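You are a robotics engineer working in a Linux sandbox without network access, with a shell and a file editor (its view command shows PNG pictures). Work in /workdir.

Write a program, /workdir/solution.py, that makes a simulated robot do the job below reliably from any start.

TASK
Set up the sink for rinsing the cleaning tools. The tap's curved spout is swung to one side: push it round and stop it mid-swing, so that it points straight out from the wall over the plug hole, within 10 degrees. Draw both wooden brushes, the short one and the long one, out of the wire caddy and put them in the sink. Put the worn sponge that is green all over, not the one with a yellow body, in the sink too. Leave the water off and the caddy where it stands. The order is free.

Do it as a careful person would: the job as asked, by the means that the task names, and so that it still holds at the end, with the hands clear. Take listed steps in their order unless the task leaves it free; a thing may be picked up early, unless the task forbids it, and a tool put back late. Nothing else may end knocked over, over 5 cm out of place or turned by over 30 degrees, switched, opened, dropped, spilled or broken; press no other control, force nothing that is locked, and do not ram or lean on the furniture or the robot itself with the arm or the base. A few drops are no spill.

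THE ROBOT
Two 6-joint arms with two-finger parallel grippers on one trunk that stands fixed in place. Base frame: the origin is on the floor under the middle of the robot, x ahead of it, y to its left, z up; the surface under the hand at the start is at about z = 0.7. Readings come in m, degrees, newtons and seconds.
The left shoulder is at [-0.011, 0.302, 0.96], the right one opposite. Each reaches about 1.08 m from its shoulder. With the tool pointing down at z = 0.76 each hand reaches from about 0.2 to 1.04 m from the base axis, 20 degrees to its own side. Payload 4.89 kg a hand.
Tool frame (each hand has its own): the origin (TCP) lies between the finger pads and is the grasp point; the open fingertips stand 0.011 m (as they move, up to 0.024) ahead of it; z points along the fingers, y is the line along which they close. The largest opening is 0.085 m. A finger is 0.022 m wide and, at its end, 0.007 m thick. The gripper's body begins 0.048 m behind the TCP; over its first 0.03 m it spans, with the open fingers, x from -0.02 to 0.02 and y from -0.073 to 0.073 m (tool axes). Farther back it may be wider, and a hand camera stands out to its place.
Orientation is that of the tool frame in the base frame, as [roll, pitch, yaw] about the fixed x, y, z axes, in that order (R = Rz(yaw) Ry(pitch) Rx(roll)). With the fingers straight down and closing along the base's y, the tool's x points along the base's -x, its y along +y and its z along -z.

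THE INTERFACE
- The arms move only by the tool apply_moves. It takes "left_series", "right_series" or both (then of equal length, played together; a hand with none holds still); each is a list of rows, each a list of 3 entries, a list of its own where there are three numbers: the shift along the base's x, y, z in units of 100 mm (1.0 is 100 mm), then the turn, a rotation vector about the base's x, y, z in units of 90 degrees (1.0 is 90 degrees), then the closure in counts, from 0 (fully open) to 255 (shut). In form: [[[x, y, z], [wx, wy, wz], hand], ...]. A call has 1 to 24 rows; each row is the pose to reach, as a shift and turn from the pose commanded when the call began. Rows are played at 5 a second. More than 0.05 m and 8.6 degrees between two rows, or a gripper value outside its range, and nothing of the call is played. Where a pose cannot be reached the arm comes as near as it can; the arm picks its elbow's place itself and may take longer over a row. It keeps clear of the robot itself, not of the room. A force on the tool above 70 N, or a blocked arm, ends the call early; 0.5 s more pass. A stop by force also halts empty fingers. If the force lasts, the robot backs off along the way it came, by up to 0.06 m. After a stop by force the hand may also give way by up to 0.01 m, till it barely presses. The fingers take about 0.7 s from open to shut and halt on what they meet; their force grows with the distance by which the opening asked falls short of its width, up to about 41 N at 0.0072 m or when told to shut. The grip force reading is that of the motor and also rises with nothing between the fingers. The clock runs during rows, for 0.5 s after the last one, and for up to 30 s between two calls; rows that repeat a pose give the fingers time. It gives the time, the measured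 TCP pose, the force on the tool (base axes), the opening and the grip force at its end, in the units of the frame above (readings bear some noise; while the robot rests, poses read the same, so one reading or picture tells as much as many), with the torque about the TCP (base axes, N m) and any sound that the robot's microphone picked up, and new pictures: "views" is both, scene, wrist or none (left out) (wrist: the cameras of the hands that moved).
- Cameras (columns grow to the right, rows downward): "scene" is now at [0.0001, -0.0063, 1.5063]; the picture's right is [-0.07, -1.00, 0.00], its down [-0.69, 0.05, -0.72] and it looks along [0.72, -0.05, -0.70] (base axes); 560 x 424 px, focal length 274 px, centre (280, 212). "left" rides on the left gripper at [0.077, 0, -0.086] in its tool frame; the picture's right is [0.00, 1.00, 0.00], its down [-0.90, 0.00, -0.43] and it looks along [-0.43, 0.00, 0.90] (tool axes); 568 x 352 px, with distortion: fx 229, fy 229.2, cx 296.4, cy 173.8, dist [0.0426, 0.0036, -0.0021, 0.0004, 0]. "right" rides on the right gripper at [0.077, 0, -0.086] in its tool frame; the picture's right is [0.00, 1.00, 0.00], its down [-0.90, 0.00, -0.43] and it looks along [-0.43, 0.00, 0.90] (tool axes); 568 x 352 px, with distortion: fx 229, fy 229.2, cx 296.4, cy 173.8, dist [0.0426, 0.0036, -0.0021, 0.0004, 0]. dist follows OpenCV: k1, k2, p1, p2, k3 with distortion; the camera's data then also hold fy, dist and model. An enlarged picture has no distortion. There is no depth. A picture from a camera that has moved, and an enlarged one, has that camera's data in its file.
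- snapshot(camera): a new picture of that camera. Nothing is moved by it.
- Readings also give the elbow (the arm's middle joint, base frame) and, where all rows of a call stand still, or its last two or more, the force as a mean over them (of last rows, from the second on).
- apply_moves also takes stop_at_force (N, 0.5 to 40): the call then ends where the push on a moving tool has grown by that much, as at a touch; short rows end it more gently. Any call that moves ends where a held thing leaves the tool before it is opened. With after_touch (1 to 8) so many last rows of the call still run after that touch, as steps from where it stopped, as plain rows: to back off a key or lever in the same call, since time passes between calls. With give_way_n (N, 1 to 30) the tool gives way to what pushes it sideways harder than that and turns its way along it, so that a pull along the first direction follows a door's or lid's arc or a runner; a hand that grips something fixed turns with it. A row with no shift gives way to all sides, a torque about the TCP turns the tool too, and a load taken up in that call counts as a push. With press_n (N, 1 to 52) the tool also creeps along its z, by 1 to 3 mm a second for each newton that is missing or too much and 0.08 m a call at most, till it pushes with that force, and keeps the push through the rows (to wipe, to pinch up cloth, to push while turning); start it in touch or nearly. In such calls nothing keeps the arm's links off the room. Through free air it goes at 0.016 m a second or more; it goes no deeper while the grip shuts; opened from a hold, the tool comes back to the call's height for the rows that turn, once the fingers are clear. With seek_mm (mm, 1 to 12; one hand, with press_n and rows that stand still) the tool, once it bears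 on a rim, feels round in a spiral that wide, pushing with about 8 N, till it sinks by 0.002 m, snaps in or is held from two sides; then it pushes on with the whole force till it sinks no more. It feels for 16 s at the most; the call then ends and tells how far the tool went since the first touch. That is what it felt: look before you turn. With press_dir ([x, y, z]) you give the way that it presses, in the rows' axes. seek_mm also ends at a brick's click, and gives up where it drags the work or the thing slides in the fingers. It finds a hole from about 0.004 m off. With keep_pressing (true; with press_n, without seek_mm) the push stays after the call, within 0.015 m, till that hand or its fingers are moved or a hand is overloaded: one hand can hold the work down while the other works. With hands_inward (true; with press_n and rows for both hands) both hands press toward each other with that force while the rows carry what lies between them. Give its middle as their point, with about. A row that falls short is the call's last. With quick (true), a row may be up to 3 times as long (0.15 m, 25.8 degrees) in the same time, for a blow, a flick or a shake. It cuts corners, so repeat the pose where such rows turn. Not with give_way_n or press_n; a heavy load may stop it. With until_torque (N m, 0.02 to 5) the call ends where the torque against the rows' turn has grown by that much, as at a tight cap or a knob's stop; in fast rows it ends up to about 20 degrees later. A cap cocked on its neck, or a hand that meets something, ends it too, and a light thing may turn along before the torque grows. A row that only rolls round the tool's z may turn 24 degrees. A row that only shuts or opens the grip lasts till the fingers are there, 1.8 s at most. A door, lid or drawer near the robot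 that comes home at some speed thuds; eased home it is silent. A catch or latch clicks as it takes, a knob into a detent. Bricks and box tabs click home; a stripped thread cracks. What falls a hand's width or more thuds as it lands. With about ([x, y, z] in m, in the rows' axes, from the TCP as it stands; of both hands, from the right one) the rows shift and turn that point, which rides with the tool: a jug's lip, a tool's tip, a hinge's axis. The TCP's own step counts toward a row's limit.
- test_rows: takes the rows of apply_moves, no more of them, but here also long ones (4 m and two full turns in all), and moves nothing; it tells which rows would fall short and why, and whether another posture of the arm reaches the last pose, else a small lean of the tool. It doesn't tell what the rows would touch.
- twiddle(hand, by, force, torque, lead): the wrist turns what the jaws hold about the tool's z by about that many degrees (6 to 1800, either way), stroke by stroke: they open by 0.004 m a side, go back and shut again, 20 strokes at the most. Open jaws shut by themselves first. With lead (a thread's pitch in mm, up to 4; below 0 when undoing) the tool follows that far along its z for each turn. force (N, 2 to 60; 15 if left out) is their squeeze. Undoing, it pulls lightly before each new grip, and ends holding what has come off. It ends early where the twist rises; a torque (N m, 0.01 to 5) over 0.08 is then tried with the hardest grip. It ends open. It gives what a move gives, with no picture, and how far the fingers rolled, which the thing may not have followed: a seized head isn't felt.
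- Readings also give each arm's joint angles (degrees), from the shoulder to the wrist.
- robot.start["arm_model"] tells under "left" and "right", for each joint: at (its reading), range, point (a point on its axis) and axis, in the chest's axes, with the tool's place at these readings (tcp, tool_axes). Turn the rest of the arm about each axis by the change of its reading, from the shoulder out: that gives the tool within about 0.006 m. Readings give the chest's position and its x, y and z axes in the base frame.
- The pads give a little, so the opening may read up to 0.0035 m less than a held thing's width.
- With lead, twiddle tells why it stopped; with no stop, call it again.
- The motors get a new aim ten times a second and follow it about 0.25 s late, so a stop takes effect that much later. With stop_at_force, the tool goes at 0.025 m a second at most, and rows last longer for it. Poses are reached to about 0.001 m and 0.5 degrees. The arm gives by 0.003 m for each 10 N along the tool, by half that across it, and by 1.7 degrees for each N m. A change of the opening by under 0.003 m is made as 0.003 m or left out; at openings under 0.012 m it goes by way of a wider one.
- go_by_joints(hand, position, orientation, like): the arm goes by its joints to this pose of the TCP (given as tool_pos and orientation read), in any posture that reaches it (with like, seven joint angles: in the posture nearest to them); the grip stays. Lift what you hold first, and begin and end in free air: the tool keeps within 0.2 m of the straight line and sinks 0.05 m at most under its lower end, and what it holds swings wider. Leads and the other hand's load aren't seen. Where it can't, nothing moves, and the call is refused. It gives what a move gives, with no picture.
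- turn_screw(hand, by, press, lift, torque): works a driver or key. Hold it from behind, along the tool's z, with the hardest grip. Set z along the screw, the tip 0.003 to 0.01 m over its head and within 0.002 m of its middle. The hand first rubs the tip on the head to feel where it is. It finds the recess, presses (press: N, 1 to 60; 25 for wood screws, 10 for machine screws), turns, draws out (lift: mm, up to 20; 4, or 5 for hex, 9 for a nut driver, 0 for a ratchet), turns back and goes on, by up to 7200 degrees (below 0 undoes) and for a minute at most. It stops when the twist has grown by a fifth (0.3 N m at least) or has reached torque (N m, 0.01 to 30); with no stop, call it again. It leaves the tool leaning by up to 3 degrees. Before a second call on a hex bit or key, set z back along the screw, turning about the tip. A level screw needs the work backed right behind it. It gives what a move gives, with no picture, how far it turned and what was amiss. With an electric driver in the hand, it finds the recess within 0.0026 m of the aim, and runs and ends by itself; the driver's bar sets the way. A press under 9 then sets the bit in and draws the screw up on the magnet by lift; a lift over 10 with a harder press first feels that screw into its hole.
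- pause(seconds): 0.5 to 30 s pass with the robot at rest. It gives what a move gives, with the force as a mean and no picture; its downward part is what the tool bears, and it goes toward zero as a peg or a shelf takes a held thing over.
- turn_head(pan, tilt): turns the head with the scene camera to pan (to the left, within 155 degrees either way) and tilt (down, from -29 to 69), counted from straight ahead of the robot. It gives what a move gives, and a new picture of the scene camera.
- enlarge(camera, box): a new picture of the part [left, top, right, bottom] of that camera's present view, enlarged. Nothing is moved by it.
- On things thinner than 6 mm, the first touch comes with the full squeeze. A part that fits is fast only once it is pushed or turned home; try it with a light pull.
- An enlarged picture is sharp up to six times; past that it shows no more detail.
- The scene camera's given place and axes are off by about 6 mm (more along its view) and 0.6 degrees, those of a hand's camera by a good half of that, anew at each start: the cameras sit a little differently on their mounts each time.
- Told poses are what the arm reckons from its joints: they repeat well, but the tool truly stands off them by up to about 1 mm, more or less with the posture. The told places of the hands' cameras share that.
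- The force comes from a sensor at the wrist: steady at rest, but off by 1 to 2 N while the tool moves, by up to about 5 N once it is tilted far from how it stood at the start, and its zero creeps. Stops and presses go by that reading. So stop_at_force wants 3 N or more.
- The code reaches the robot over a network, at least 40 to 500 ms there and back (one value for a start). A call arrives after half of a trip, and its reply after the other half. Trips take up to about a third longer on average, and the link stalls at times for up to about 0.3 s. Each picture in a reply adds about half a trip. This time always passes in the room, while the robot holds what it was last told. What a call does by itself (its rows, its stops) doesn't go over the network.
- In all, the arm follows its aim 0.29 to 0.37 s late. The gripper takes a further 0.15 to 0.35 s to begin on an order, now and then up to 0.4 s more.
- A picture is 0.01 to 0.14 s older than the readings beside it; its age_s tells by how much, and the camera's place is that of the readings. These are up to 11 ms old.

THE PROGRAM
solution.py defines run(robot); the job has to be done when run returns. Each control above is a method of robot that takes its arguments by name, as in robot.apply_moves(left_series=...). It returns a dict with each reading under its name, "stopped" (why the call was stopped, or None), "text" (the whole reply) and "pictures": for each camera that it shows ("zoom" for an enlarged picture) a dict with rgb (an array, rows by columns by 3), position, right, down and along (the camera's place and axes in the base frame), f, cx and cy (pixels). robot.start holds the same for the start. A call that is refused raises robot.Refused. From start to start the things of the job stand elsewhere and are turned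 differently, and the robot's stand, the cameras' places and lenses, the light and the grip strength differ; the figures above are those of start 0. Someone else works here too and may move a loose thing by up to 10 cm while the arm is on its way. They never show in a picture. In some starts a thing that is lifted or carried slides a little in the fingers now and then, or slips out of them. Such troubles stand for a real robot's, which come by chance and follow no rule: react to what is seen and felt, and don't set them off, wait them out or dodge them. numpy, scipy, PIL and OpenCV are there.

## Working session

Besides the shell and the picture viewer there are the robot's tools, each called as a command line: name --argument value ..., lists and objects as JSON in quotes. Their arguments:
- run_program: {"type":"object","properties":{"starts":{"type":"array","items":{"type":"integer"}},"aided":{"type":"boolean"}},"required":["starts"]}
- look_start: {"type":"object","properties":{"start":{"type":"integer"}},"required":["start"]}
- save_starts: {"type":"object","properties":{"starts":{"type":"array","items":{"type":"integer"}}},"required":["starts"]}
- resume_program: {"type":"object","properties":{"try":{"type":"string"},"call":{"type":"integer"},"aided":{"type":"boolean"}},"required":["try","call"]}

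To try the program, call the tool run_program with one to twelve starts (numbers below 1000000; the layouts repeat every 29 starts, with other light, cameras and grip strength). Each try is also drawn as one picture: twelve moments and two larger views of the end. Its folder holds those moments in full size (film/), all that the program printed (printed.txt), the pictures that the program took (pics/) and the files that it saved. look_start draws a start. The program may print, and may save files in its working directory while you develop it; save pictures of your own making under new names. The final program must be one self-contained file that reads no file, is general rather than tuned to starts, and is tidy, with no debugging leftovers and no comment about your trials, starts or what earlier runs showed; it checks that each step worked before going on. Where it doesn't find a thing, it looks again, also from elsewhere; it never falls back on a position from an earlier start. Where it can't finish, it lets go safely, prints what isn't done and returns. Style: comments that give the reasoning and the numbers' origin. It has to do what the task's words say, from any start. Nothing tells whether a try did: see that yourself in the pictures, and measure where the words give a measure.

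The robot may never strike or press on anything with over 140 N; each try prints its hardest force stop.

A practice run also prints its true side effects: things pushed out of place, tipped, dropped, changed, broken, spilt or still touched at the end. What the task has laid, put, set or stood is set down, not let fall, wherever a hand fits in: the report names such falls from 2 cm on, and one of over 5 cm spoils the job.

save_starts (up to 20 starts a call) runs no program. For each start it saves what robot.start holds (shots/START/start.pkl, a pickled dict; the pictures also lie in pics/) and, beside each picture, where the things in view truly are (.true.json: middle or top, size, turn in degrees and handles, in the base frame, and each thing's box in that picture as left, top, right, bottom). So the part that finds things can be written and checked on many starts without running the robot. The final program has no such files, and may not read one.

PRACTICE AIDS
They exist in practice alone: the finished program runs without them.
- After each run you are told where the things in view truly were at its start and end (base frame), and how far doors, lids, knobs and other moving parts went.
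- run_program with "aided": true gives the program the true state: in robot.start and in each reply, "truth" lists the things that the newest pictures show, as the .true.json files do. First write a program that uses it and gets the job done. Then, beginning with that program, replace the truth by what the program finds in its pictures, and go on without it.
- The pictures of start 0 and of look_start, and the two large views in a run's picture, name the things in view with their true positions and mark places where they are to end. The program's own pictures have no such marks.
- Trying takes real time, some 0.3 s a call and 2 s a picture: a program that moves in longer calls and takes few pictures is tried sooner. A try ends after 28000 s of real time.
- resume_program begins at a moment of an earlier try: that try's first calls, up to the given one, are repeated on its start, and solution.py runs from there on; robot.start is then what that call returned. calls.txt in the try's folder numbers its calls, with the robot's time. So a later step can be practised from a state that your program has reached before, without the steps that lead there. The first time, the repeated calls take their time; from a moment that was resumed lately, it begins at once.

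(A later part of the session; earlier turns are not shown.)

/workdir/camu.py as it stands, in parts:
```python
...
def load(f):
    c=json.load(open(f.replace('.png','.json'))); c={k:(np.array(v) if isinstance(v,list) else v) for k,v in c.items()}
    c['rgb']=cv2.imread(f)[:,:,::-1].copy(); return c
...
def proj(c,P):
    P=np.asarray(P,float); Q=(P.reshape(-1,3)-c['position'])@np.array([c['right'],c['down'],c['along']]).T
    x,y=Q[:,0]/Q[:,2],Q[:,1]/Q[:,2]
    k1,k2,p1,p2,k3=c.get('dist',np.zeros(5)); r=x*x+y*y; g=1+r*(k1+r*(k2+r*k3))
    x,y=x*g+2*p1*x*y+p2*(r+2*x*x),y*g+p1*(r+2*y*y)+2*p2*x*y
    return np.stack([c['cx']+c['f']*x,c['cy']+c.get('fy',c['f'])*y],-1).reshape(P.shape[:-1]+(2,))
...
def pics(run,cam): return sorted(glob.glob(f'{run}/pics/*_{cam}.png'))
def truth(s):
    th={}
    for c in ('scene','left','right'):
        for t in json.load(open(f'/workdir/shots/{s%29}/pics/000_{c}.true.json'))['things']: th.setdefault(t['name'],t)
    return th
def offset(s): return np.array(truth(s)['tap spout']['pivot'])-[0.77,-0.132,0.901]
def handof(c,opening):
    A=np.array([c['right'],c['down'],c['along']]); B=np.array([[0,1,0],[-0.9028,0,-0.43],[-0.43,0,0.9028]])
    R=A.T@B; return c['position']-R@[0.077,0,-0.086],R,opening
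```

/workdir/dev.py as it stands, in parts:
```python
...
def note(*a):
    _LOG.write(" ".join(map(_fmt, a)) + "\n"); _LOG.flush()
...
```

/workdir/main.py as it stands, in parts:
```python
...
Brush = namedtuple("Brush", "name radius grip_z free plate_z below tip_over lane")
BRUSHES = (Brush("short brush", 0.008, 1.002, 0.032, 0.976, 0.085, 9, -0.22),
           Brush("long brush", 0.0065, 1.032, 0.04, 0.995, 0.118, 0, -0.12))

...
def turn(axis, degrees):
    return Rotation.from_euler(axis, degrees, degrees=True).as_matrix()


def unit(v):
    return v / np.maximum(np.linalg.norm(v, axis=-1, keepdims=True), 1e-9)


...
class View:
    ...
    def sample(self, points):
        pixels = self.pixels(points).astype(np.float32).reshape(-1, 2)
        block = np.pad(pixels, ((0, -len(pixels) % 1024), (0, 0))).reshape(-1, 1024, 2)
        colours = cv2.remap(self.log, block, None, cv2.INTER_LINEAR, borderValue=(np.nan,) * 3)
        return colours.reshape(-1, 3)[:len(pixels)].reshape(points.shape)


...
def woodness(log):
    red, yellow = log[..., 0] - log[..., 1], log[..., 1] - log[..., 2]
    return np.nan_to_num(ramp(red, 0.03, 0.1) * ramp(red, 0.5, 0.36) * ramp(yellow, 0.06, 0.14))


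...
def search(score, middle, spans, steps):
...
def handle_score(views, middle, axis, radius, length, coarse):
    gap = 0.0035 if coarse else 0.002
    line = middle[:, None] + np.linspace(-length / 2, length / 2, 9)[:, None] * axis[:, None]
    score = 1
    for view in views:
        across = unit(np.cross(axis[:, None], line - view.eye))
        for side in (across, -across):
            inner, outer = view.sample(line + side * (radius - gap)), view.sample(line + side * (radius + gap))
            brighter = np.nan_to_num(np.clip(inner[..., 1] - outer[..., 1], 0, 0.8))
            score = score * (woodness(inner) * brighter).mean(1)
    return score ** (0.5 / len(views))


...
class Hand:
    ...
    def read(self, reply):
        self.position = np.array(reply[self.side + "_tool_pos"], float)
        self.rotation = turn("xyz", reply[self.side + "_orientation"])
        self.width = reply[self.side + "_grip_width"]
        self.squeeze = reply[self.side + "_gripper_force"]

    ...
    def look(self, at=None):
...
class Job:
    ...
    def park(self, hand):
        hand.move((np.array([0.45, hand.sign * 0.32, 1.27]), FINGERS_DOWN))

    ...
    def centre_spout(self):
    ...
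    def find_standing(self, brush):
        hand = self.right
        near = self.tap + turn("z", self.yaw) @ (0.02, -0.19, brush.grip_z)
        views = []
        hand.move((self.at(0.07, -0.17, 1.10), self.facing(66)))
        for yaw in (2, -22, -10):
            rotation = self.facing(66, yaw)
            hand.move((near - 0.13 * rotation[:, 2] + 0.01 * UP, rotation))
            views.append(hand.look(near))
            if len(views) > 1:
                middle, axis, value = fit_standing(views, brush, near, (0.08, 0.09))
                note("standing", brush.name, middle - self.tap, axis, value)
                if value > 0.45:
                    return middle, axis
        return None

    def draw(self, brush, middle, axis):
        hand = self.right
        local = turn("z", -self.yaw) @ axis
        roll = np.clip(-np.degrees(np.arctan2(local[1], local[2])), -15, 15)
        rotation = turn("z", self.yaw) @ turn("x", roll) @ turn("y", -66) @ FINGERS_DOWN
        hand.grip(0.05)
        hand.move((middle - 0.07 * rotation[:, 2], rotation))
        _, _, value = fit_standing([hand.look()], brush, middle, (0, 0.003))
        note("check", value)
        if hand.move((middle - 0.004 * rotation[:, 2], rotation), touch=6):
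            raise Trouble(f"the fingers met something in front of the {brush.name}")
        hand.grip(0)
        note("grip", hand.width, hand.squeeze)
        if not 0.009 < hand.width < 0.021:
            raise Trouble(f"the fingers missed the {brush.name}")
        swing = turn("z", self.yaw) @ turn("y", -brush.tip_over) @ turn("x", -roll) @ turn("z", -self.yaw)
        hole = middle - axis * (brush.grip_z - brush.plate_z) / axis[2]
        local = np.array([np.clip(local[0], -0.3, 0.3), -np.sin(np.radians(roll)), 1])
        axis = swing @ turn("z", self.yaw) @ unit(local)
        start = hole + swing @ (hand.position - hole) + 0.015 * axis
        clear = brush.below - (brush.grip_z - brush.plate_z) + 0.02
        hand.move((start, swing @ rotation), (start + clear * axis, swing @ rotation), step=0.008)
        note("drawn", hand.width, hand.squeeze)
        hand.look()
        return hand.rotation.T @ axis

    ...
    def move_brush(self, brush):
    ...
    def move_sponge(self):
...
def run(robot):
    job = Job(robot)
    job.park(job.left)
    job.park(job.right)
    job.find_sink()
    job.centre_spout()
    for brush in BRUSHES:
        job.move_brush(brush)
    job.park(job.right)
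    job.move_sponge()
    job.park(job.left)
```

```bash
cd /workdir && cat runs/008_start3/trace.txt | cut -c1-260 | tail -12; python3 mont.py v/a.png 2 1.5 runs/008_start3/pics/027_zoom.png:r runs/008_start3/pics/030_zoom.png:r runs/008_start3/pics/034_right.png:r runs/008_start3/pics/026_right.png:r; cat camu.py; cat mont.py
```

```text
(12, right, 30.2, (0.581, -0.1307, 1.119), (179.3, 70, 179.6), (0.6, 0, -0.1), 0.0853, 0.1, 25.4, ())
(13, right, 31.5, (0.5155, -0.131, 1.144), (179.3, 70.1, 179.6), (1.1, -0.8, 0.3), 0.0853, 0.1, 30.2, ())
(14, right, 33.3, (0.5076, -0.2503, 1.13), (-179.4, 69.7, -179.5), (0.8, -0.3, 0.4), 0.0853, 0.1, 8.9, ())
(16, right, 35.8, (0.5075, -0.1005, 1.13), (-179.2, 70, -179.3), (0.6, -1.3, -0.1), 0.0853, 0, 35.3, ())
(18, right, 37.8, (0.5077, -0.1007, 1.13), (-179.3, 70, -179.3), (0.1, -0.9, 0), 0.0853, 0, 35.2, ())
(19, right, 40.2, (0.5986, -0.301, 1.1), (179.5, 66, 179.7), (0.8, -0.6, 0.1), 0.0853, 0, -2.9, ())
(20, right, 41.8, (0.6745, -0.325, 1.065), (179.7, 65.7, -178.7), (-0.2, -0.3, 0.4), 0.0853, 0, -6.7, ())
(23, right, 44.7, (0.6831, -0.2765, 1.065), (-179.9, 66.1, 158.3), (1, -1, -1.3), 0.0853, 0, 12, ())
(26, right, 47.9, (0.683, -0.2763, 1.065), (-179.8, 66.1, 158.5), (0, -0.9, -1.1), 0.0504, 0.1, 12, ())
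(27, right, 49.7, (0.7106, -0.3163, 1.03), (-159.4, 64.6, -161.6), (0.5, -0.1, 0.5), 0.0504, 0, -1.9, ())
(29, right, 53.9, (0.7707, -0.3209, 1.005), (-159.7, 64.7, -161.3), (-2.6, 0.2, 1.5), 0.0504, 1, -2.5, ())
(30, right, 55.9, (0.77, -0.3209, 1.004), (-159.6, 64.4, -160.9), (-3.4, 1.9, 1.6), 0.0256, 41.1, -2.6, ())
import numpy as np,json,cv2
def load(f):
    c=json.load(open(f.replace('.png','.json'))); c={k:(np.array(v) if isinstance(v,list) else v) for k,v in c.items()}
    c['rgb']=cv2.imread(f)[:,:,::-1].copy(); return c
def K(c): return np.array([[c['f'],0,c['cx']],[0,c.get('fy',c['f']),c['cy']],[0,0,1.]])
def ray(c,u,v):
    n=cv2.undistortPoints(np.array([[[u,v]]],float),K(c),np.array(c.get('dist',np.zeros(5)),float))[0,0]
    d=c['along']+n[0]*c['right']+n[1]*c['down']; return d/np.linalg.norm(d)
def onz(c,u,v,z):
    d=ray(c,u,v); return c['position']+d*(z-c['position'][2])/d[2]
def onx(c,u,v,x):
    d=ray(c,u,v); return c['position']+d*(x-c['position'][0])/d[0]
def proj(c,P):
    P=np.asarray(P,float); Q=(P.reshape(-1,3)-c['position'])@np.array([c['right'],c['down'],c['along']]).T
    x,y=Q[:,0]/Q[:,2],Q[:,1]/Q[:,2]
    k1,k2,p1,p2,k3=c.get('dist',np.zeros(5)); r=x*x+y*y; g=1+r*(k1+r*(k2+r*k3))
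    x,y=x*g+2*p1*x*y+p2*(r+2*x*x),y*g+p1*(r+2*y*y)+2*p2*x*y
    return np.stack([c['cx']+c['f']*x,c['cy']+c.get('fy',c['f'])*y],-1).reshape(P.shape[:-1]+(2,))
def tri(obs):
    A=np.zeros((3,3));b=np.zeros(3)
    for c,u,v in obs:
        d=ray(c,u,v);M=np.eye(3)-np.outer(d,d);A+=M;b+=M@c['position']
    return np.linalg.solve(A,b)
def rect(c,x0,x1,y0,y1,z,res):
    X,Y=np.meshgrid(np.arange(x1,x0,-res),np.arange(y1,y0,-res),indexing='ij')
    uv=proj(c,np.stack([X,Y,np.full_like(X,z)],-1)).astype(np.float32)
    return cv2.remap(c['rgb'],uv[...,0],uv[...,1],cv2.INTER_LINEAR)
import glob
def pics(run,cam): return sorted(glob.glob(f'{run}/pics/*_{cam}.png'))
def truth(s):
    th={}
    for c in ('scene','left','right'):
        for t in json.load(open(f'/workdir/shots/{s%29}/pics/000_{c}.true.json'))['things']: th.setdefault(t['name'],t)
    return th
def offset(s): return np.array(truth(s)['tap spout']['pivot'])-[0.77,-0.132,0.901]
def handof(c,opening):
    A=np.array([c['right'],c['down'],c['along']]); B=np.array([[0,1,0],[-0.9028,0,-0.43],[-0.43,0,0.9028]])
    R=A.T@B; return c['position']-R@[0.077,0,-0.086],R,opening
import sys
from PIL import Image,ImageDraw
# usage: mont.py out cols scale files... (suffix :r rotates by 180)
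out,cols,sc=sys.argv[1],int(sys.argv[2]),float(sys.argv[3]); ims=[]
for f in sys.argv[4:]:
    r=f.endswith(':r'); f=f[:-2] if r else f
    im=Image.open(f).convert('RGB')
    if r: im=im.rotate(180)
    im=im.resize((int(im.width*sc),int(im.height*sc)),Image.LANCZOS); ImageDraw.Draw(im).text((3,3),'/'.join(f.split('/')[-3::2]),fill='red'); ims.append(im)
w=max(i.width for i in ims);h=max(i.height for i in ims)
M=Image.new('RGB',(w*cols,h*((len(ims)+cols-1)//cols)))
for k,i in enumerate(ims): M.paste(i,(w*(k%cols),h*(k//cols)))
M.save(out)
```

View /workdir/v/a.png

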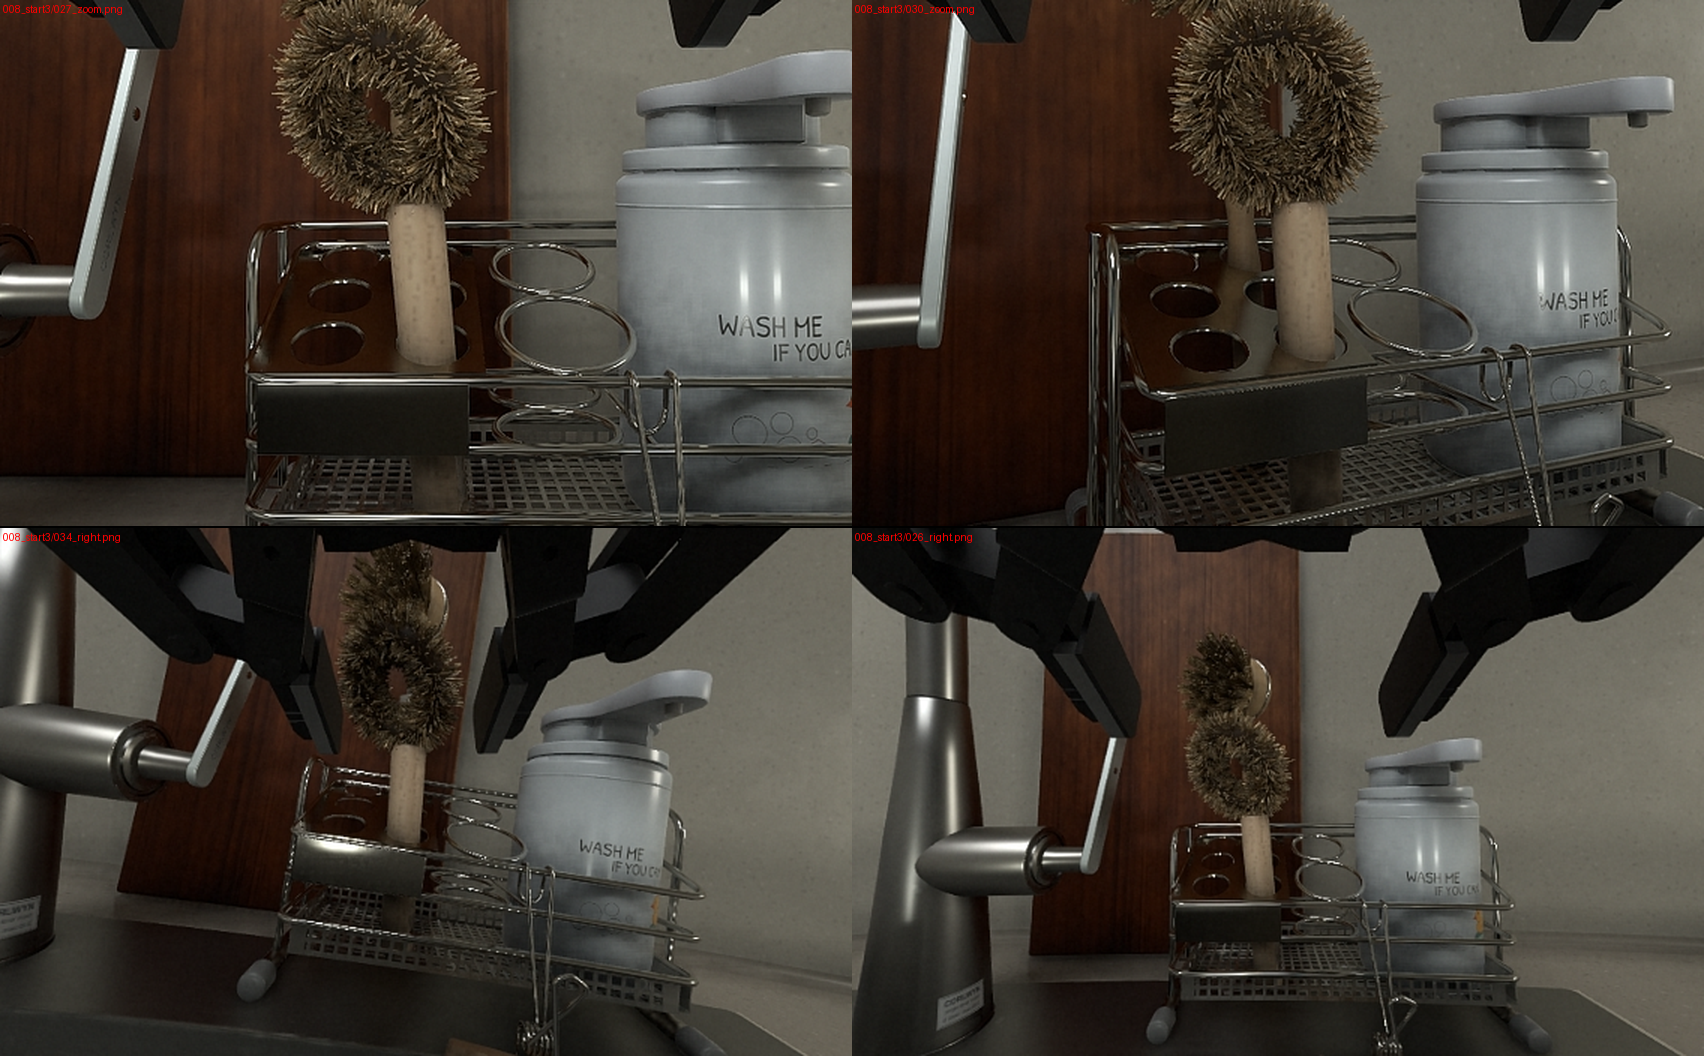

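```bash
cd /workdir && ls runs/008_start3/film; cat runs/008_start3/printed.txt | tail -20; cat runs/008_start3/calls.txt | tail -8 | cut -c1-200
```

```text
00_0s.png
01_5s.png
02_11s.png
03_11s.png
04_17s.png
05_29s.png
06_34s.png
07_40s.png
08_46s.png
09_46s.png
10_54s.png
11_56s.png
Traceback (most recent call last):
  File "solution.py", line 557, in run
    _run(_Spy(robot))
    ~~~~^^^^^^^^^^^^^
  File "solution.py", line 521, in run
    job.move_brush(brush)
    ~~~~~~~~~~~~~~^^^^^^^
  File "solution.py", line 443, in move_brush
    held = self.draw(brush, *found)
  File "solution.py", line 417, in draw
    raise Trouble(f"the fingers missed the {brush.name}")
<run_path>.Trouble: the fingers missed the short brush
23 44.7 s apply_moves
24 45.1 s snapshot
25 45.6 s enlarge
26 47.9 s apply_moves
27 49.7 s apply_moves
28 50.1 s snapshot
29 53.9 s apply_moves
30 55.9 s apply_moves
```

View /workdir/runs/008_start3/film.png

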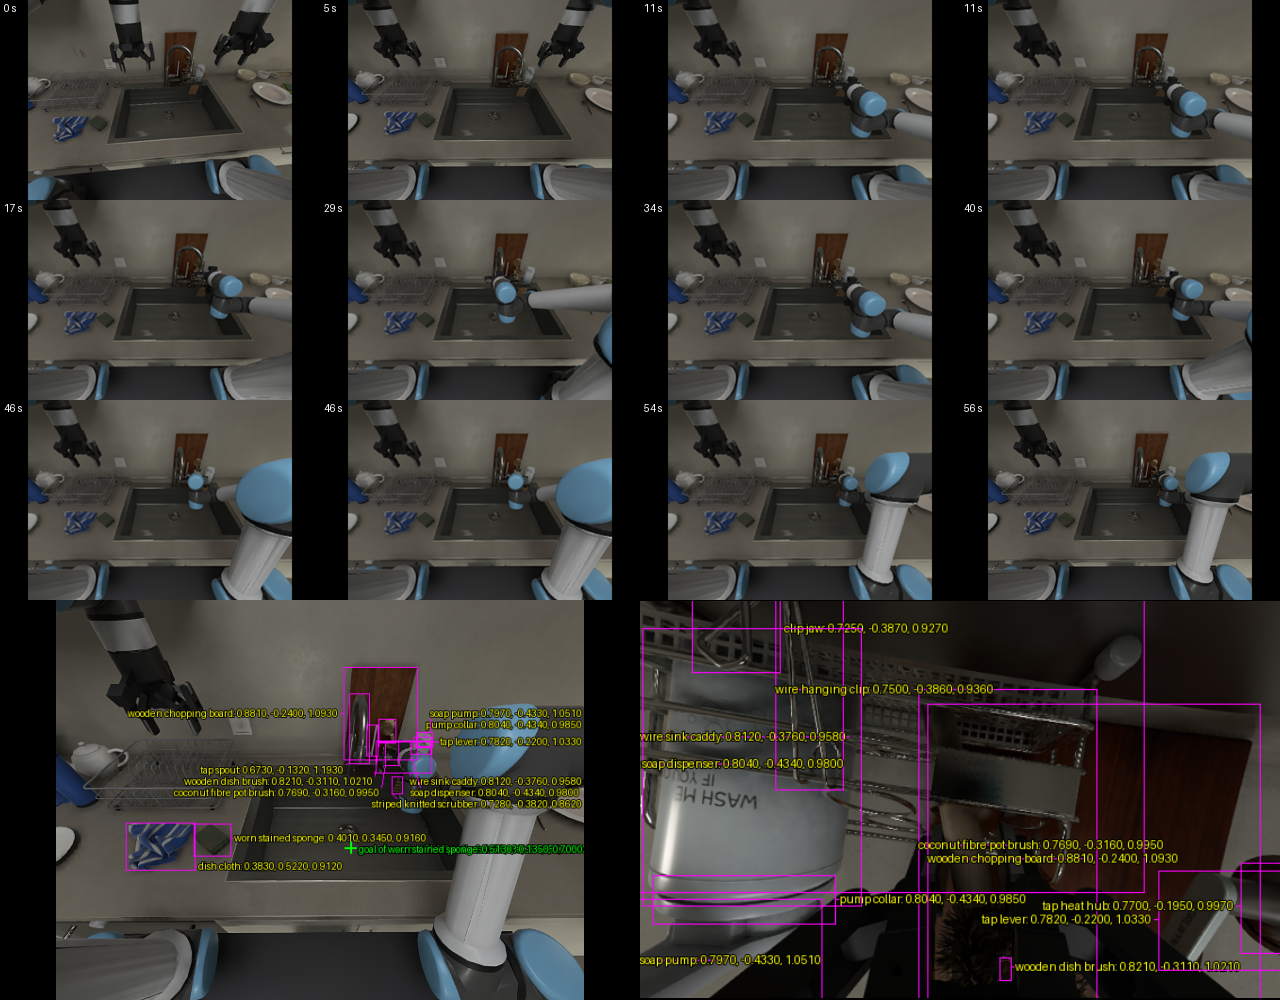

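```bash
cd /workdir && cat > t_ov.py <<'E'
import sys,importlib.util,builtins
import numpy as np,cv2
from camu import *
import main as M
def overlay(files,middle,axis,brush,out,extra=None):
    ims=[]
    for f in files:
        c=load(f); im=cv2.resize(c['rgb'][:,:,::-1].copy(),None,fx=2,fy=2,interpolation=cv2.INTER_CUBIC)
        im=np.clip(im*1.5,0,255).astype(np.uint8)
        for m,a,col in [(middle,axis,(0,255,0))]+(extra or []):
            line=m+np.linspace(-brush.free/2,brush.free/2,9)[:,None]*a
            ac=M.unit(np.cross(a,line-c['position']))
            for s in(-1,1):
                for u in proj(c,line+s*ac*brush.radius): cv2.circle(im,(int(u[0]*2+.5),int(u[1]*2+.5)),2,col,-1)
        u=proj(c,middle)*2
        x0=int(np.clip(u[0]-250,0,im.shape[1]-500)); y0=int(np.clip(u[1]-250,0,im.shape[0]-500))
        ims.append(im[y0:y0+500,x0:x0+500][::-1,::-1])
    cv2.imwrite(out,np.hstack(ims))
if __name__=='__main__':
    r='runs/008_start3/pics/'
    print({k:v for k,v in truth(3).items() if 'brush' in k})
    overlay([r+'027_zoom.png',r+'030_zoom.png',r+'034_right.png'],np.array([0.775,-0.3211,1.002]),np.array([-0.2172, 0.1448, 0.9653]),M.BRUSHES[0],'v/a.png',[(np.array([0.767,-0.3195,1.003]),M.unit(np.array([-0.04,0.07,1])),(0,0,255))])
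E
python3 t_ov.py; for s in 4 6 7; do grep -B1 -E "0\.016[0-9], (35|25|2|19|20)" runs/008_start$s/trace.txt | head -3 | cut -c1-200; done; cat kin.py
```

```text
{'wooden dish brush': {'name': 'wooden dish brush', 'centre': [0.81, -0.31, 1.03], 'size': [0.042, 0.06, 0.223], 'yaw': 146.0, 'tilt': 6, 'foot_top_z': [0.916, 1.144], 'box': [330, 119, 345, 163]}, 'coconut fibre pot brush': {'name': 'coconut fibre pot brush', 'centre': [0.762, -0.315, 1.004], 'size': [0.06, 0.063, 0.164], 'yaw': 130.0, 'tilt': 5, 'foot_top_z': [0.919, 1.089], 'box': [333, 142, 344, 174]}}
(29, right, 52.8, (0.7689, -0.3219, 1.004), (-169.4, 65.7, -170), (1.8, 1.5, 4.2), 0.0499, 0.1, -3.5, ())
(30, right, 54.8, (0.7682, -0.3219, 1.005), (-169.9, 66, -170.3), (1.9, 3, 7.2), 0.0163, 35.7, -3.7, ())
(31, right, 58.1, (0.7471, -0.3249, 1.095), (-179.2, 74.8, -178.8), (3.1, 1.1, 4.1), 0.0163, 35.6, -5.2, ())
(29, right, 60, (0.765, -0.3219, 1.003), (-166.7, 65.5, -167.6), (1.5, -1.3, -1.5), 0.0501, 0, -3.3, ())
(30, right, 62.2, (0.7647, -0.3224, 1.005), (-166.5, 65.8, -167.1), (2.6, -1.3, 1.2), 0.0165, 25, -3.5, ())
(31, right, 65.8, (0.7439, -0.3253, 1.094), (-179.7, 74.8, -179), (2.5, -1.8, -3.3), 0.0165, 24.5, -5.4, ())
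(29, right, 44.6, (0.7636, -0.3259, 1.003), (-164.2, 65.2, -165), (-1, 3.3, -2.5), 0.0499, 0, -3.7, ())
(30, right, 46.3, (0.7633, -0.3267, 1.004), (-164.1, 65.3, -164.9), (-0.4, 0.8, 0.3), 0.0165, 20, -3.8, ())
(31, right, 49.4, (0.7446, -0.3296, 1.095), (179.5, 74.9, -179.9), (0.2, 3.4, -3.8), 0.0165, 19.9, -5.9, ())
import pickle,numpy as np
from scipy.spatial.transform import Rotation as Rot
from lib0 import DOWN,Rx,Ry,Rz
S=pickle.load(open('/workdir/shots/0/start.pkl','rb'))
IDX=[0,1,3,4,5,6]
def fk(side,q):
    m=S['arm_model'][side]; R=np.eye(3); t=np.array([0,0,0.96]); pts=[];axs=[]
    for k,i in enumerate(IDX):
        a=np.array(m['axis'][i]); a/=np.linalg.norm(a); p=np.array(m['point'][i])
        pts.append(R@p+t); axs.append(R@a)
        Q=Rot.from_rotvec(a*(q[k]-m['at'][i]),degrees=True).as_matrix()
        t=t+R@(p-Q@p); R=R@Q
    return R@np.array(m['tcp'])+t, R@np.array(m['tool_axes']).T, np.array(pts),np.array(axs)
def q0(side): return np.array(S['arm_model'][side]['at'])[IDX]
def ik(side,p,Rt,q=None):
    q=q0(side) if q is None else q.copy()
    for _ in range(200):
        P,R,pts,axs=fk(side,q)
        e=np.r_[p-P,Rot.from_matrix(Rt@R.T).as_rotvec()*0.3]
        if np.linalg.norm(e)<1e-4: return q,True
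        J=np.r_[np.cross(axs,P-pts).T,axs.T*0.3]
        d=np.linalg.solve(J.T@J+1e-4*np.eye(6),J.T@e); d*=min(1,0.2/np.abs(d).max())
        q=q+np.degrees(d)
    return q,False
if __name__=='__main__':
    np.set_printoptions(precision=3,suppress=True,linewidth=200)
    for p,R in [([0.6396,-0.4,1.12],Ry(-45)@DOWN),([0.762,-0.365,1.005],Ry(-65)@DOWN),([0.762,-0.365,1.005],Ry(-75)@DOWN),([0.647,-0.33,1.11],Rz(15)@Ry(-70)@DOWN),([0.578,-0.082,1.11],Ry(-70)@DOWN),([0.47,-0.28,0.72],Ry(15)@DOWN),([0.47,-0.28,0.72],Rz(90)@Ry(15)@DOWN),([0.47,-0.28,0.72],Rz(-90)@Ry(15)@DOWN)]:
        q,ok=ik('right',np.array(p),R); print(p,q.round(1),ok,fk('right',q)[2][[3,4,5]].tolist().__repr__()[:0],fk('right',q)[2][3],fk('right',q)[2][4],fk('right',q)[2][5])
```

View /workdir/v/a.png

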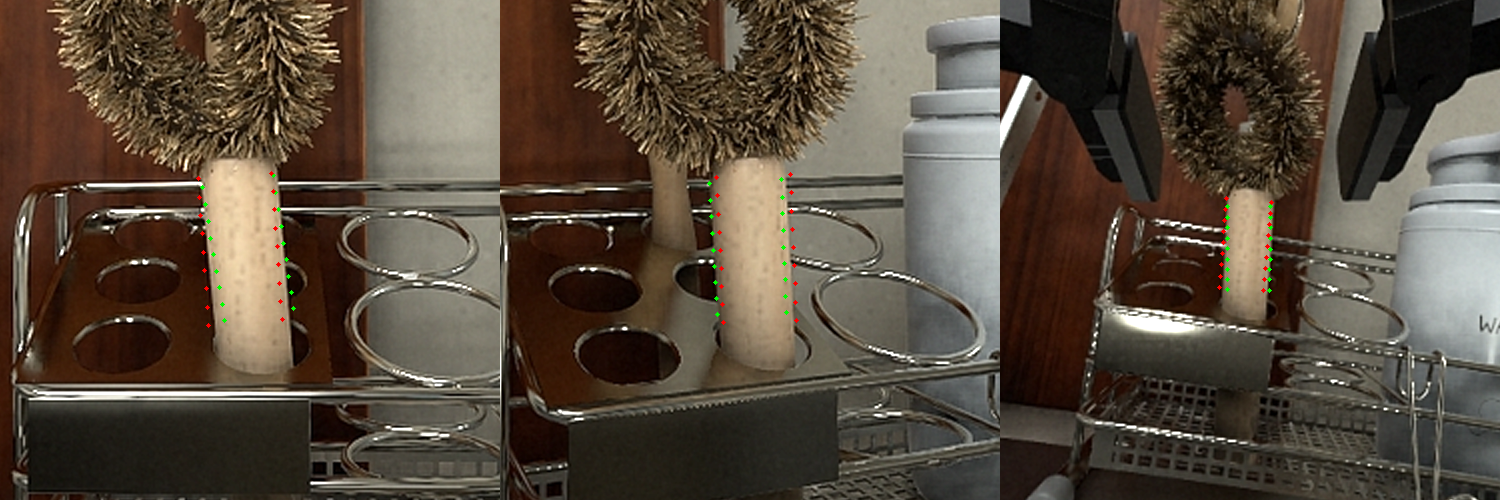

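```bash
cd /workdir && cat > t_st.py <<'E'
import sys,glob
import numpy as np,cv2
from camu import *
import main as M
from main import unit,woodness,search
np.set_printoptions(precision=4,suppress=True,linewidth=200)
class H: pass
def view(f,opening=0.085):
    c=load(f); h=H(); 
    g=f
    if 'zoom' in f:
        n=int(f.split('/')[-1][:3]); g=sorted(x for x in glob.glob(f.rsplit('/',1)[0]+'/*_right.png') if int(x.split('/')[-1][:3])<n)[-1]
    h.position,h.rotation,h.width=handof(load(g),opening)
    return M.View(c,h)
def hs(views, middle, axis, radius, length, gaps):
    line = middle[:, None] + np.linspace(-length / 2, length / 2, 9)[:, None] * axis[:, None]
    score = 1
    for view in views:
        across = unit(np.cross(axis[:, None], line - view.eye))
        for side in (across, -across):
            t=0
            for gap in gaps:
                inner, outer = view.sample(line + side * (radius - gap)), view.sample(line + side * (radius + gap))
                brighter = np.nan_to_num(np.clip(inner[..., 1] - outer[..., 1], 0, 0.8))
                t=t+(woodness(inner) * brighter).mean(1)/len(gaps)
            score = score * t
    return score ** (0.5 / len(views))
def fit(views,brush,near,slack,gaps):
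    def score(trials, coarse):
        middle = np.c_[trials[:, :2], np.full(len(trials), brush.grip_z)]
        axis = unit(np.c_[trials[:, 2:], np.ones(len(trials))])
        return hs(views, middle, axis, brush.radius, brush.free, (0.0035,) if coarse else gaps) * (1 - 0.3 * trials[:, 2] ** 2)
    best, value = search(score, (near[0], near[1], 0, 0), (*slack, 0.2, 0.45), (0.006, 0.003, 0.2, 0.15))
    return best,value
if __name__=='__main__':
  for s in (3,4,6,7):
    z=pics(f'runs/008_start{s}','zoom'); off=offset(s)
    for k,b in enumerate(M.BRUSHES):
        if len(z)<2*k+2: continue
        vs=[view(f) for f in z[2*k:2*k+2]]
        near=np.array([0.79,-0.322,0])+off
        for gaps in [(0.002,),(0.0007,0.002),(0.0005,0.001,0.002),(0.001,)]:
            best,v=fit(vs,b,near,(0.08,0.09),gaps)
            print(s,b.name,gaps,best[:2]-off[:2],best[2:],round(v,3))
E
time python3 t_st.py
```

```text
3 short brush (0.002,) [ 0.7712 -0.3209] [-0.3     0.0937] 0.633
3 short brush (0.0007, 0.002) [ 0.7713 -0.3205] [-0.075   0.0938] 0.538
3 short brush (0.0005, 0.001, 0.002) [ 0.7713 -0.3209] [-0.025  0.075] 0.512
3 short brush (0.001,) [ 0.7705 -0.3205] [-0.025  0.075] 0.553
4 short brush (0.002,) [ 0.772  -0.3227] [-0.025  0.075] 0.661
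4 short brush (0.0007, 0.002) [ 0.7727 -0.322 ] [-0.025   0.0562] 0.596
4 short brush (0.0005, 0.001, 0.002) [ 0.7727 -0.322 ] [-0.025   0.0562] 0.569
4 short brush (0.001,) [ 0.7727 -0.322 ] [0.     0.0562] 0.622
4 long brush (0.002,) [ 0.8238 -0.3194] [-0.175   0.1125] 0.708
4 long brush (0.0007, 0.002) [ 0.826  -0.3197] [-0.2     0.0937] 0.55
4 long brush (0.0005, 0.001, 0.002) [ 0.826  -0.3197] [-0.2     0.0937] 0.501
4 long brush (0.001,) [ 0.8268 -0.3197] [-0.175   0.0937] 0.52
6 short brush (0.002,) [ 0.769 -0.322] [-0.025   0.0937] 0.674
6 short brush (0.0007, 0.002) [ 0.7683 -0.3216] [0.    0.075] 0.554
6 short brush (0.0005, 0.001, 0.002) [ 0.7683 -0.3216] [-0.025   0.0937] 0.515
6 short brush (0.001,) [ 0.769  -0.3213] [-0.075   0.0938] 0.574
6 long brush (0.002,) [ 0.8283 -0.3089] [-0.125   0.4312] 0.739
6 long brush (0.0007, 0.002) [ 0.8267 -0.3092] [-0.15    0.3937] 0.59
6 long brush (0.0005, 0.001, 0.002) [ 0.8275 -0.3092] [-0.075   0.3937] 0.549
6 long brush (0.001,) [ 0.8275 -0.3092] [-0.075   0.3937] 0.574
7 short brush (0.002,) [ 0.7638 -0.3243] [-0.025   0.1125] 0.668
7 short brush (0.0007, 0.002) [ 0.7667 -0.325 ] [-0.125  0.075] 0.573
7 short brush (0.0005, 0.001, 0.002) [ 0.7668 -0.325 ] [-0.025  0.075] 0.544
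7 short brush (0.001,) [ 0.7675 -0.325 ] [-0.05    0.0938] 0.609
7 long brush (0.002,) [ 0.8215 -0.3168] [-0.175   0.4312] 0.73
7 long brush (0.0007, 0.002) [ 0.823  -0.3171] [-0.15    0.3937] 0.629
7 long brush (0.0005, 0.001, 0.002) [ 0.823  -0.3171] [-0.15    0.3937] 0.585
7 long brush (0.001,) [ 0.8223 -0.3171] [-0.175   0.3937] 0.622
real	0m5.140s
user	0m5.285s
sys	0m0.032s
```

```bash
cd /workdir && python3 - <<'E'
from t_ov import *
import cv2
outs=[]
for s,m,a in ((4,[0.826,-0.3197],[-0.2,0.0937]),(6,[0.8275,-0.3092],[-0.075,0.3937])):
    z=pics(f'runs/008_start{s}','zoom'); off=offset(s)
    n=int(z[3].split('/')[-1][:3]); g=[x for x in pics(f'runs/008_start{s}','right') if int(x.split('/')[-1][:3])>n][0]
    overlay(z[2:4]+[g],np.r_[m,1.032]+off,M.unit(np.r_[a,1]),M.BRUSHES[1],f'v/o{s}.png',[(np.array([0.8145,-0.3185,1.035])+off,M.unit(np.array([-0.087,0.059,1])),(0,0,255))])
    outs.append(cv2.imread(f'v/o{s}.png'))
cv2.imwrite('v/a.png',np.vstack(outs))
E
grep -n "" runs/008_start4/trace.txt | sed -n 18,40p | cut -c1-170
```

```text
18:(27, right, 48.8, (0.7081, -0.3216, 1.03), (-169.5, 65.3, -170.1), (2.8, 1.9, 4.3), 0.0504, 0, -3.9, ())
19:(29, right, 52.8, (0.7689, -0.3219, 1.004), (-169.4, 65.7, -170), (1.8, 1.5, 4.2), 0.0499, 0.1, -3.5, ())
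20:(30, right, 54.8, (0.7682, -0.3219, 1.005), (-169.9, 66, -170.3), (1.9, 3, 7.2), 0.0163, 35.7, -3.7, ())
21:(31, right, 58.1, (0.7471, -0.3249, 1.095), (-179.2, 74.8, -178.8), (3.1, 1.1, 4.1), 0.0163, 35.6, -5.2, ())
22:(33, right, 60.5, (0.6673, -0.3254, 1.105), (-179.2, 74.8, -178.8), (2.9, 2.6, 4.5), 0.0163, 35.9, -6.4, ())
23:(34, right, 65.2, (0.4713, -0.3537, 0.8309), (179.9, -19.6, -179.5), (-0.4, 0.7, 0.1), 0.016, 35.9, -7.9, ())
24:(36, right, 71.2, (0.4717, -0.3532, 0.7264), (-180, -19.7, -179.5), (-1.3, 0.1, 1.2), 0.016, 36.2, -7.9, (stopped in row 4 (right hand): the force on the tool changed 
25:(37, right, 73.1, (0.4707, -0.3533, 0.7264), (179.9, -19.7, -179.5), (-0.7, 0.3, -0.2), 0.0547, 0.1, -7.9, ())
26:(38, right, 75.7, (0.4709, -0.3532, 0.9997), (179.9, -19.5, -179.5), (-1.1, 0.1, -0.2), 0.0547, 0.2, -7.9, ())
27:(40, right, 78, (0.4713, -0.353, 1), (179.9, -19.7, -179.5), (-0.6, -0.1, -0.6), 0.0848, 0, -7.8, ())
28:(41, right, 81.5, (0.5805, -0.3029, 1.1), (-179.5, 66.2, -179.4), (1.4, 1.1, 5.3), 0.0848, 0.1, -3.4, ())
29:(42, right, 83.1, (0.6795, -0.3259, 1.095), (179.6, 66, -177.7), (2.4, 1.7, 4.6), 0.0848, 0, -7.4, ())
30:(45, right, 85.6, (0.6876, -0.2769, 1.095), (-179.8, 66, 158.7), (2.4, 1.1, 3.6), 0.0848, 0, 11.6, ())
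31:(48, right, 88.4, (0.6875, -0.2769, 1.095), (-179.8, 66, 158.8), (2.5, 0.8, 3.8), 0.0499, 0.1, 11.6, ())
32:(49, right, 90.1, (0.7599, -0.3174, 1.06), (-164.2, 65.2, -165), (1.6, 1.6, 4.9), 0.0499, 0, -2.7, ())
33:(51, right, 94.1, (0.82, -0.3186, 1.034), (-164.2, 65.3, -165), (2.3, 1.1, 4.7), 0.0499, 0.1, -2.5, ())
34:(52, right, 96.3, (0.82, -0.3184, 1.034), (-164.3, 65.3, -165.1), (2.4, 1.3, 4.7), 0.0136, 35.5, -2.5, ())
35:(53, right, 100.2, (0.801, -0.3238, 1.148), (179.2, 65.8, 179.5), (1.6, 1.8, 3.8), 0.0136, 36.2, -4.4, ())
36:(55, right, 102.6, (0.7208, -0.3247, 1.159), (179.2, 65.8, 179.5), (2.3, 1.7, 4.1), 0.0136, 35.6, -5.3, ())
37:(56, right, 107.3, (0.4708, -0.2529, 0.8298), (180, -27.8, -179.6), (-1, 1.2, -0.4), 0.0136, 35.7, 3.7, ())
38:(58, right, 113.1, (0.4703, -0.2541, 0.7265), (-179.8, -27.8, -179.7), (-1.2, 1.1, 1.6), 0.0136, 35.9, 3.7, (stopped in row 4 (right hand): the force on the tool chang
39:(59, right, 115.3, (0.4704, -0.2541, 0.7266), (-179.9, -27.8, -179.1), (-0.9, 0.7, 0.4), 0.0552, 0.1, 3.7, ())
40:(60, right, 117.8, (0.4697, -0.2526, 0.9999), (180, -27.8, -179.6), (-0.8, 0.2, -0.6), 0.0552, 0.1, 3.7, ())
```

View /workdir/v/a.png

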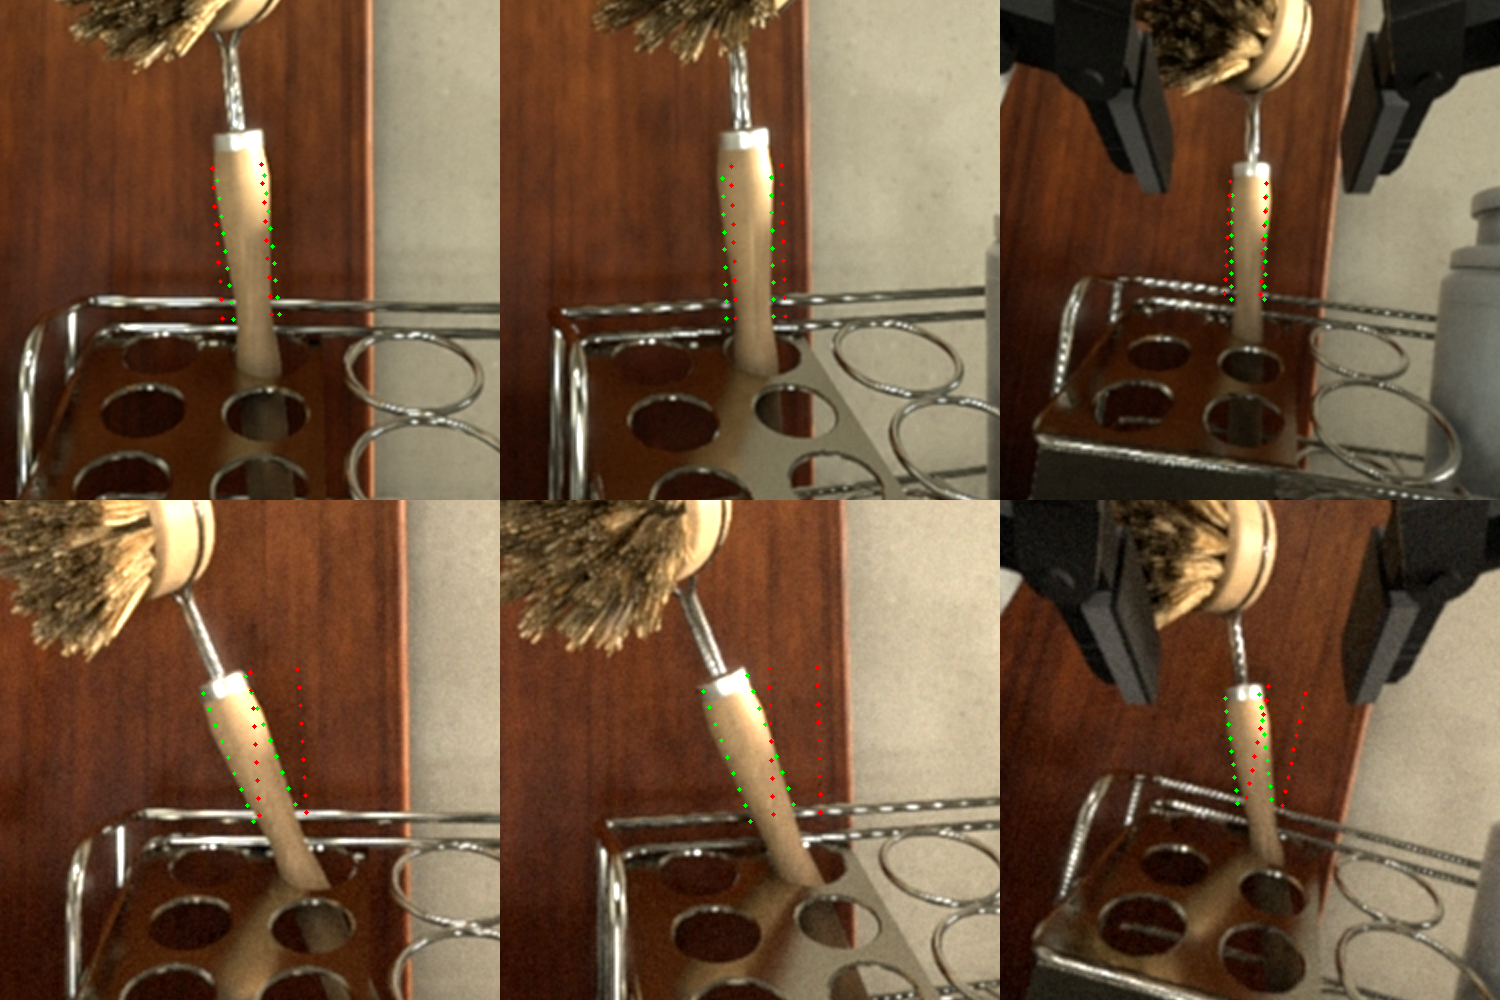

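```bash
cd /workdir && cp main.py main_v1.py && python3 - <<'E'
s=open('main.py').read()
s=s.replace('''BRUSHES = (Brush("short brush", 0.008, 1.002, 0.032, 0.976, 0.085, 9, -0.22),
           Brush("long brush", 0.0065, 1.032, 0.04, 0.995, 0.118, 0, -0.12))''','''BRUSHES = (Brush("short brush", 0.008, 1.004, 0.03, 0.978, 0.087, 8, -0.22),
           Brush("long brush", 0.0065, 1.035, 0.04, 0.995, 0.121, 0, -0.12))''')
s=s.replace('''    gap = 0.0035 if coarse else 0.002
    line = middle[:, None] + np.linspace(-length / 2, length / 2, 9)[:, None] * axis[:, None]
''','''    gap = 0.0035 if coarse else np.array([0.0007, 0.002])[:, None, None, None]
    line = middle[:, None] + np.linspace(-length / 2, length / 2, 9)[:, None] * axis[:, None]
''')
s=s.replace('''            score = score * (woodness(inner) * brighter).mean(1)
''','''            score = score * (woodness(inner) * brighter).reshape(-1, *line.shape[:2]).mean((0, 2))
''')
s=s.replace("if value > 0.45:","if value > 0.40:")
s=s.replace('''turn("x", roll) @ turn("y", -66)''','''turn("x", roll) @ turn("y", -73)''')
s=s.replace("middle - 0.004 * rotation[:, 2]","middle - 0.010 * rotation[:, 2]")
s=s.replace('''    job.centre_spout()
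    for brush in BRUSHES:
        job.move_brush(brush)
    job.park(job.right)
    job.move_sponge()
    job.park(job.left)''','''    job.centre_spout()
    for brush in BRUSHES:
        try:
            job.move_brush(brush)
        except Trouble as t:
            note("TROUBLE", t)
            job.right.look()
            job.robot.turn_head(pan=-20, tilt=45)
            return
    job.park(job.right)
    try:
        job.move_sponge()
    except Trouble as t:
        note("TROUBLE", t)
        job.left.look()
        job.robot.turn_head(pan=20, tilt=45)
        return
    job.park(job.left)''')
open('main.py','w').write(s)
E
cat main.py dev.py > solution.py; python3 -c "import ast;ast.parse(open('solution.py').read())"
```

```text
(no output)
```

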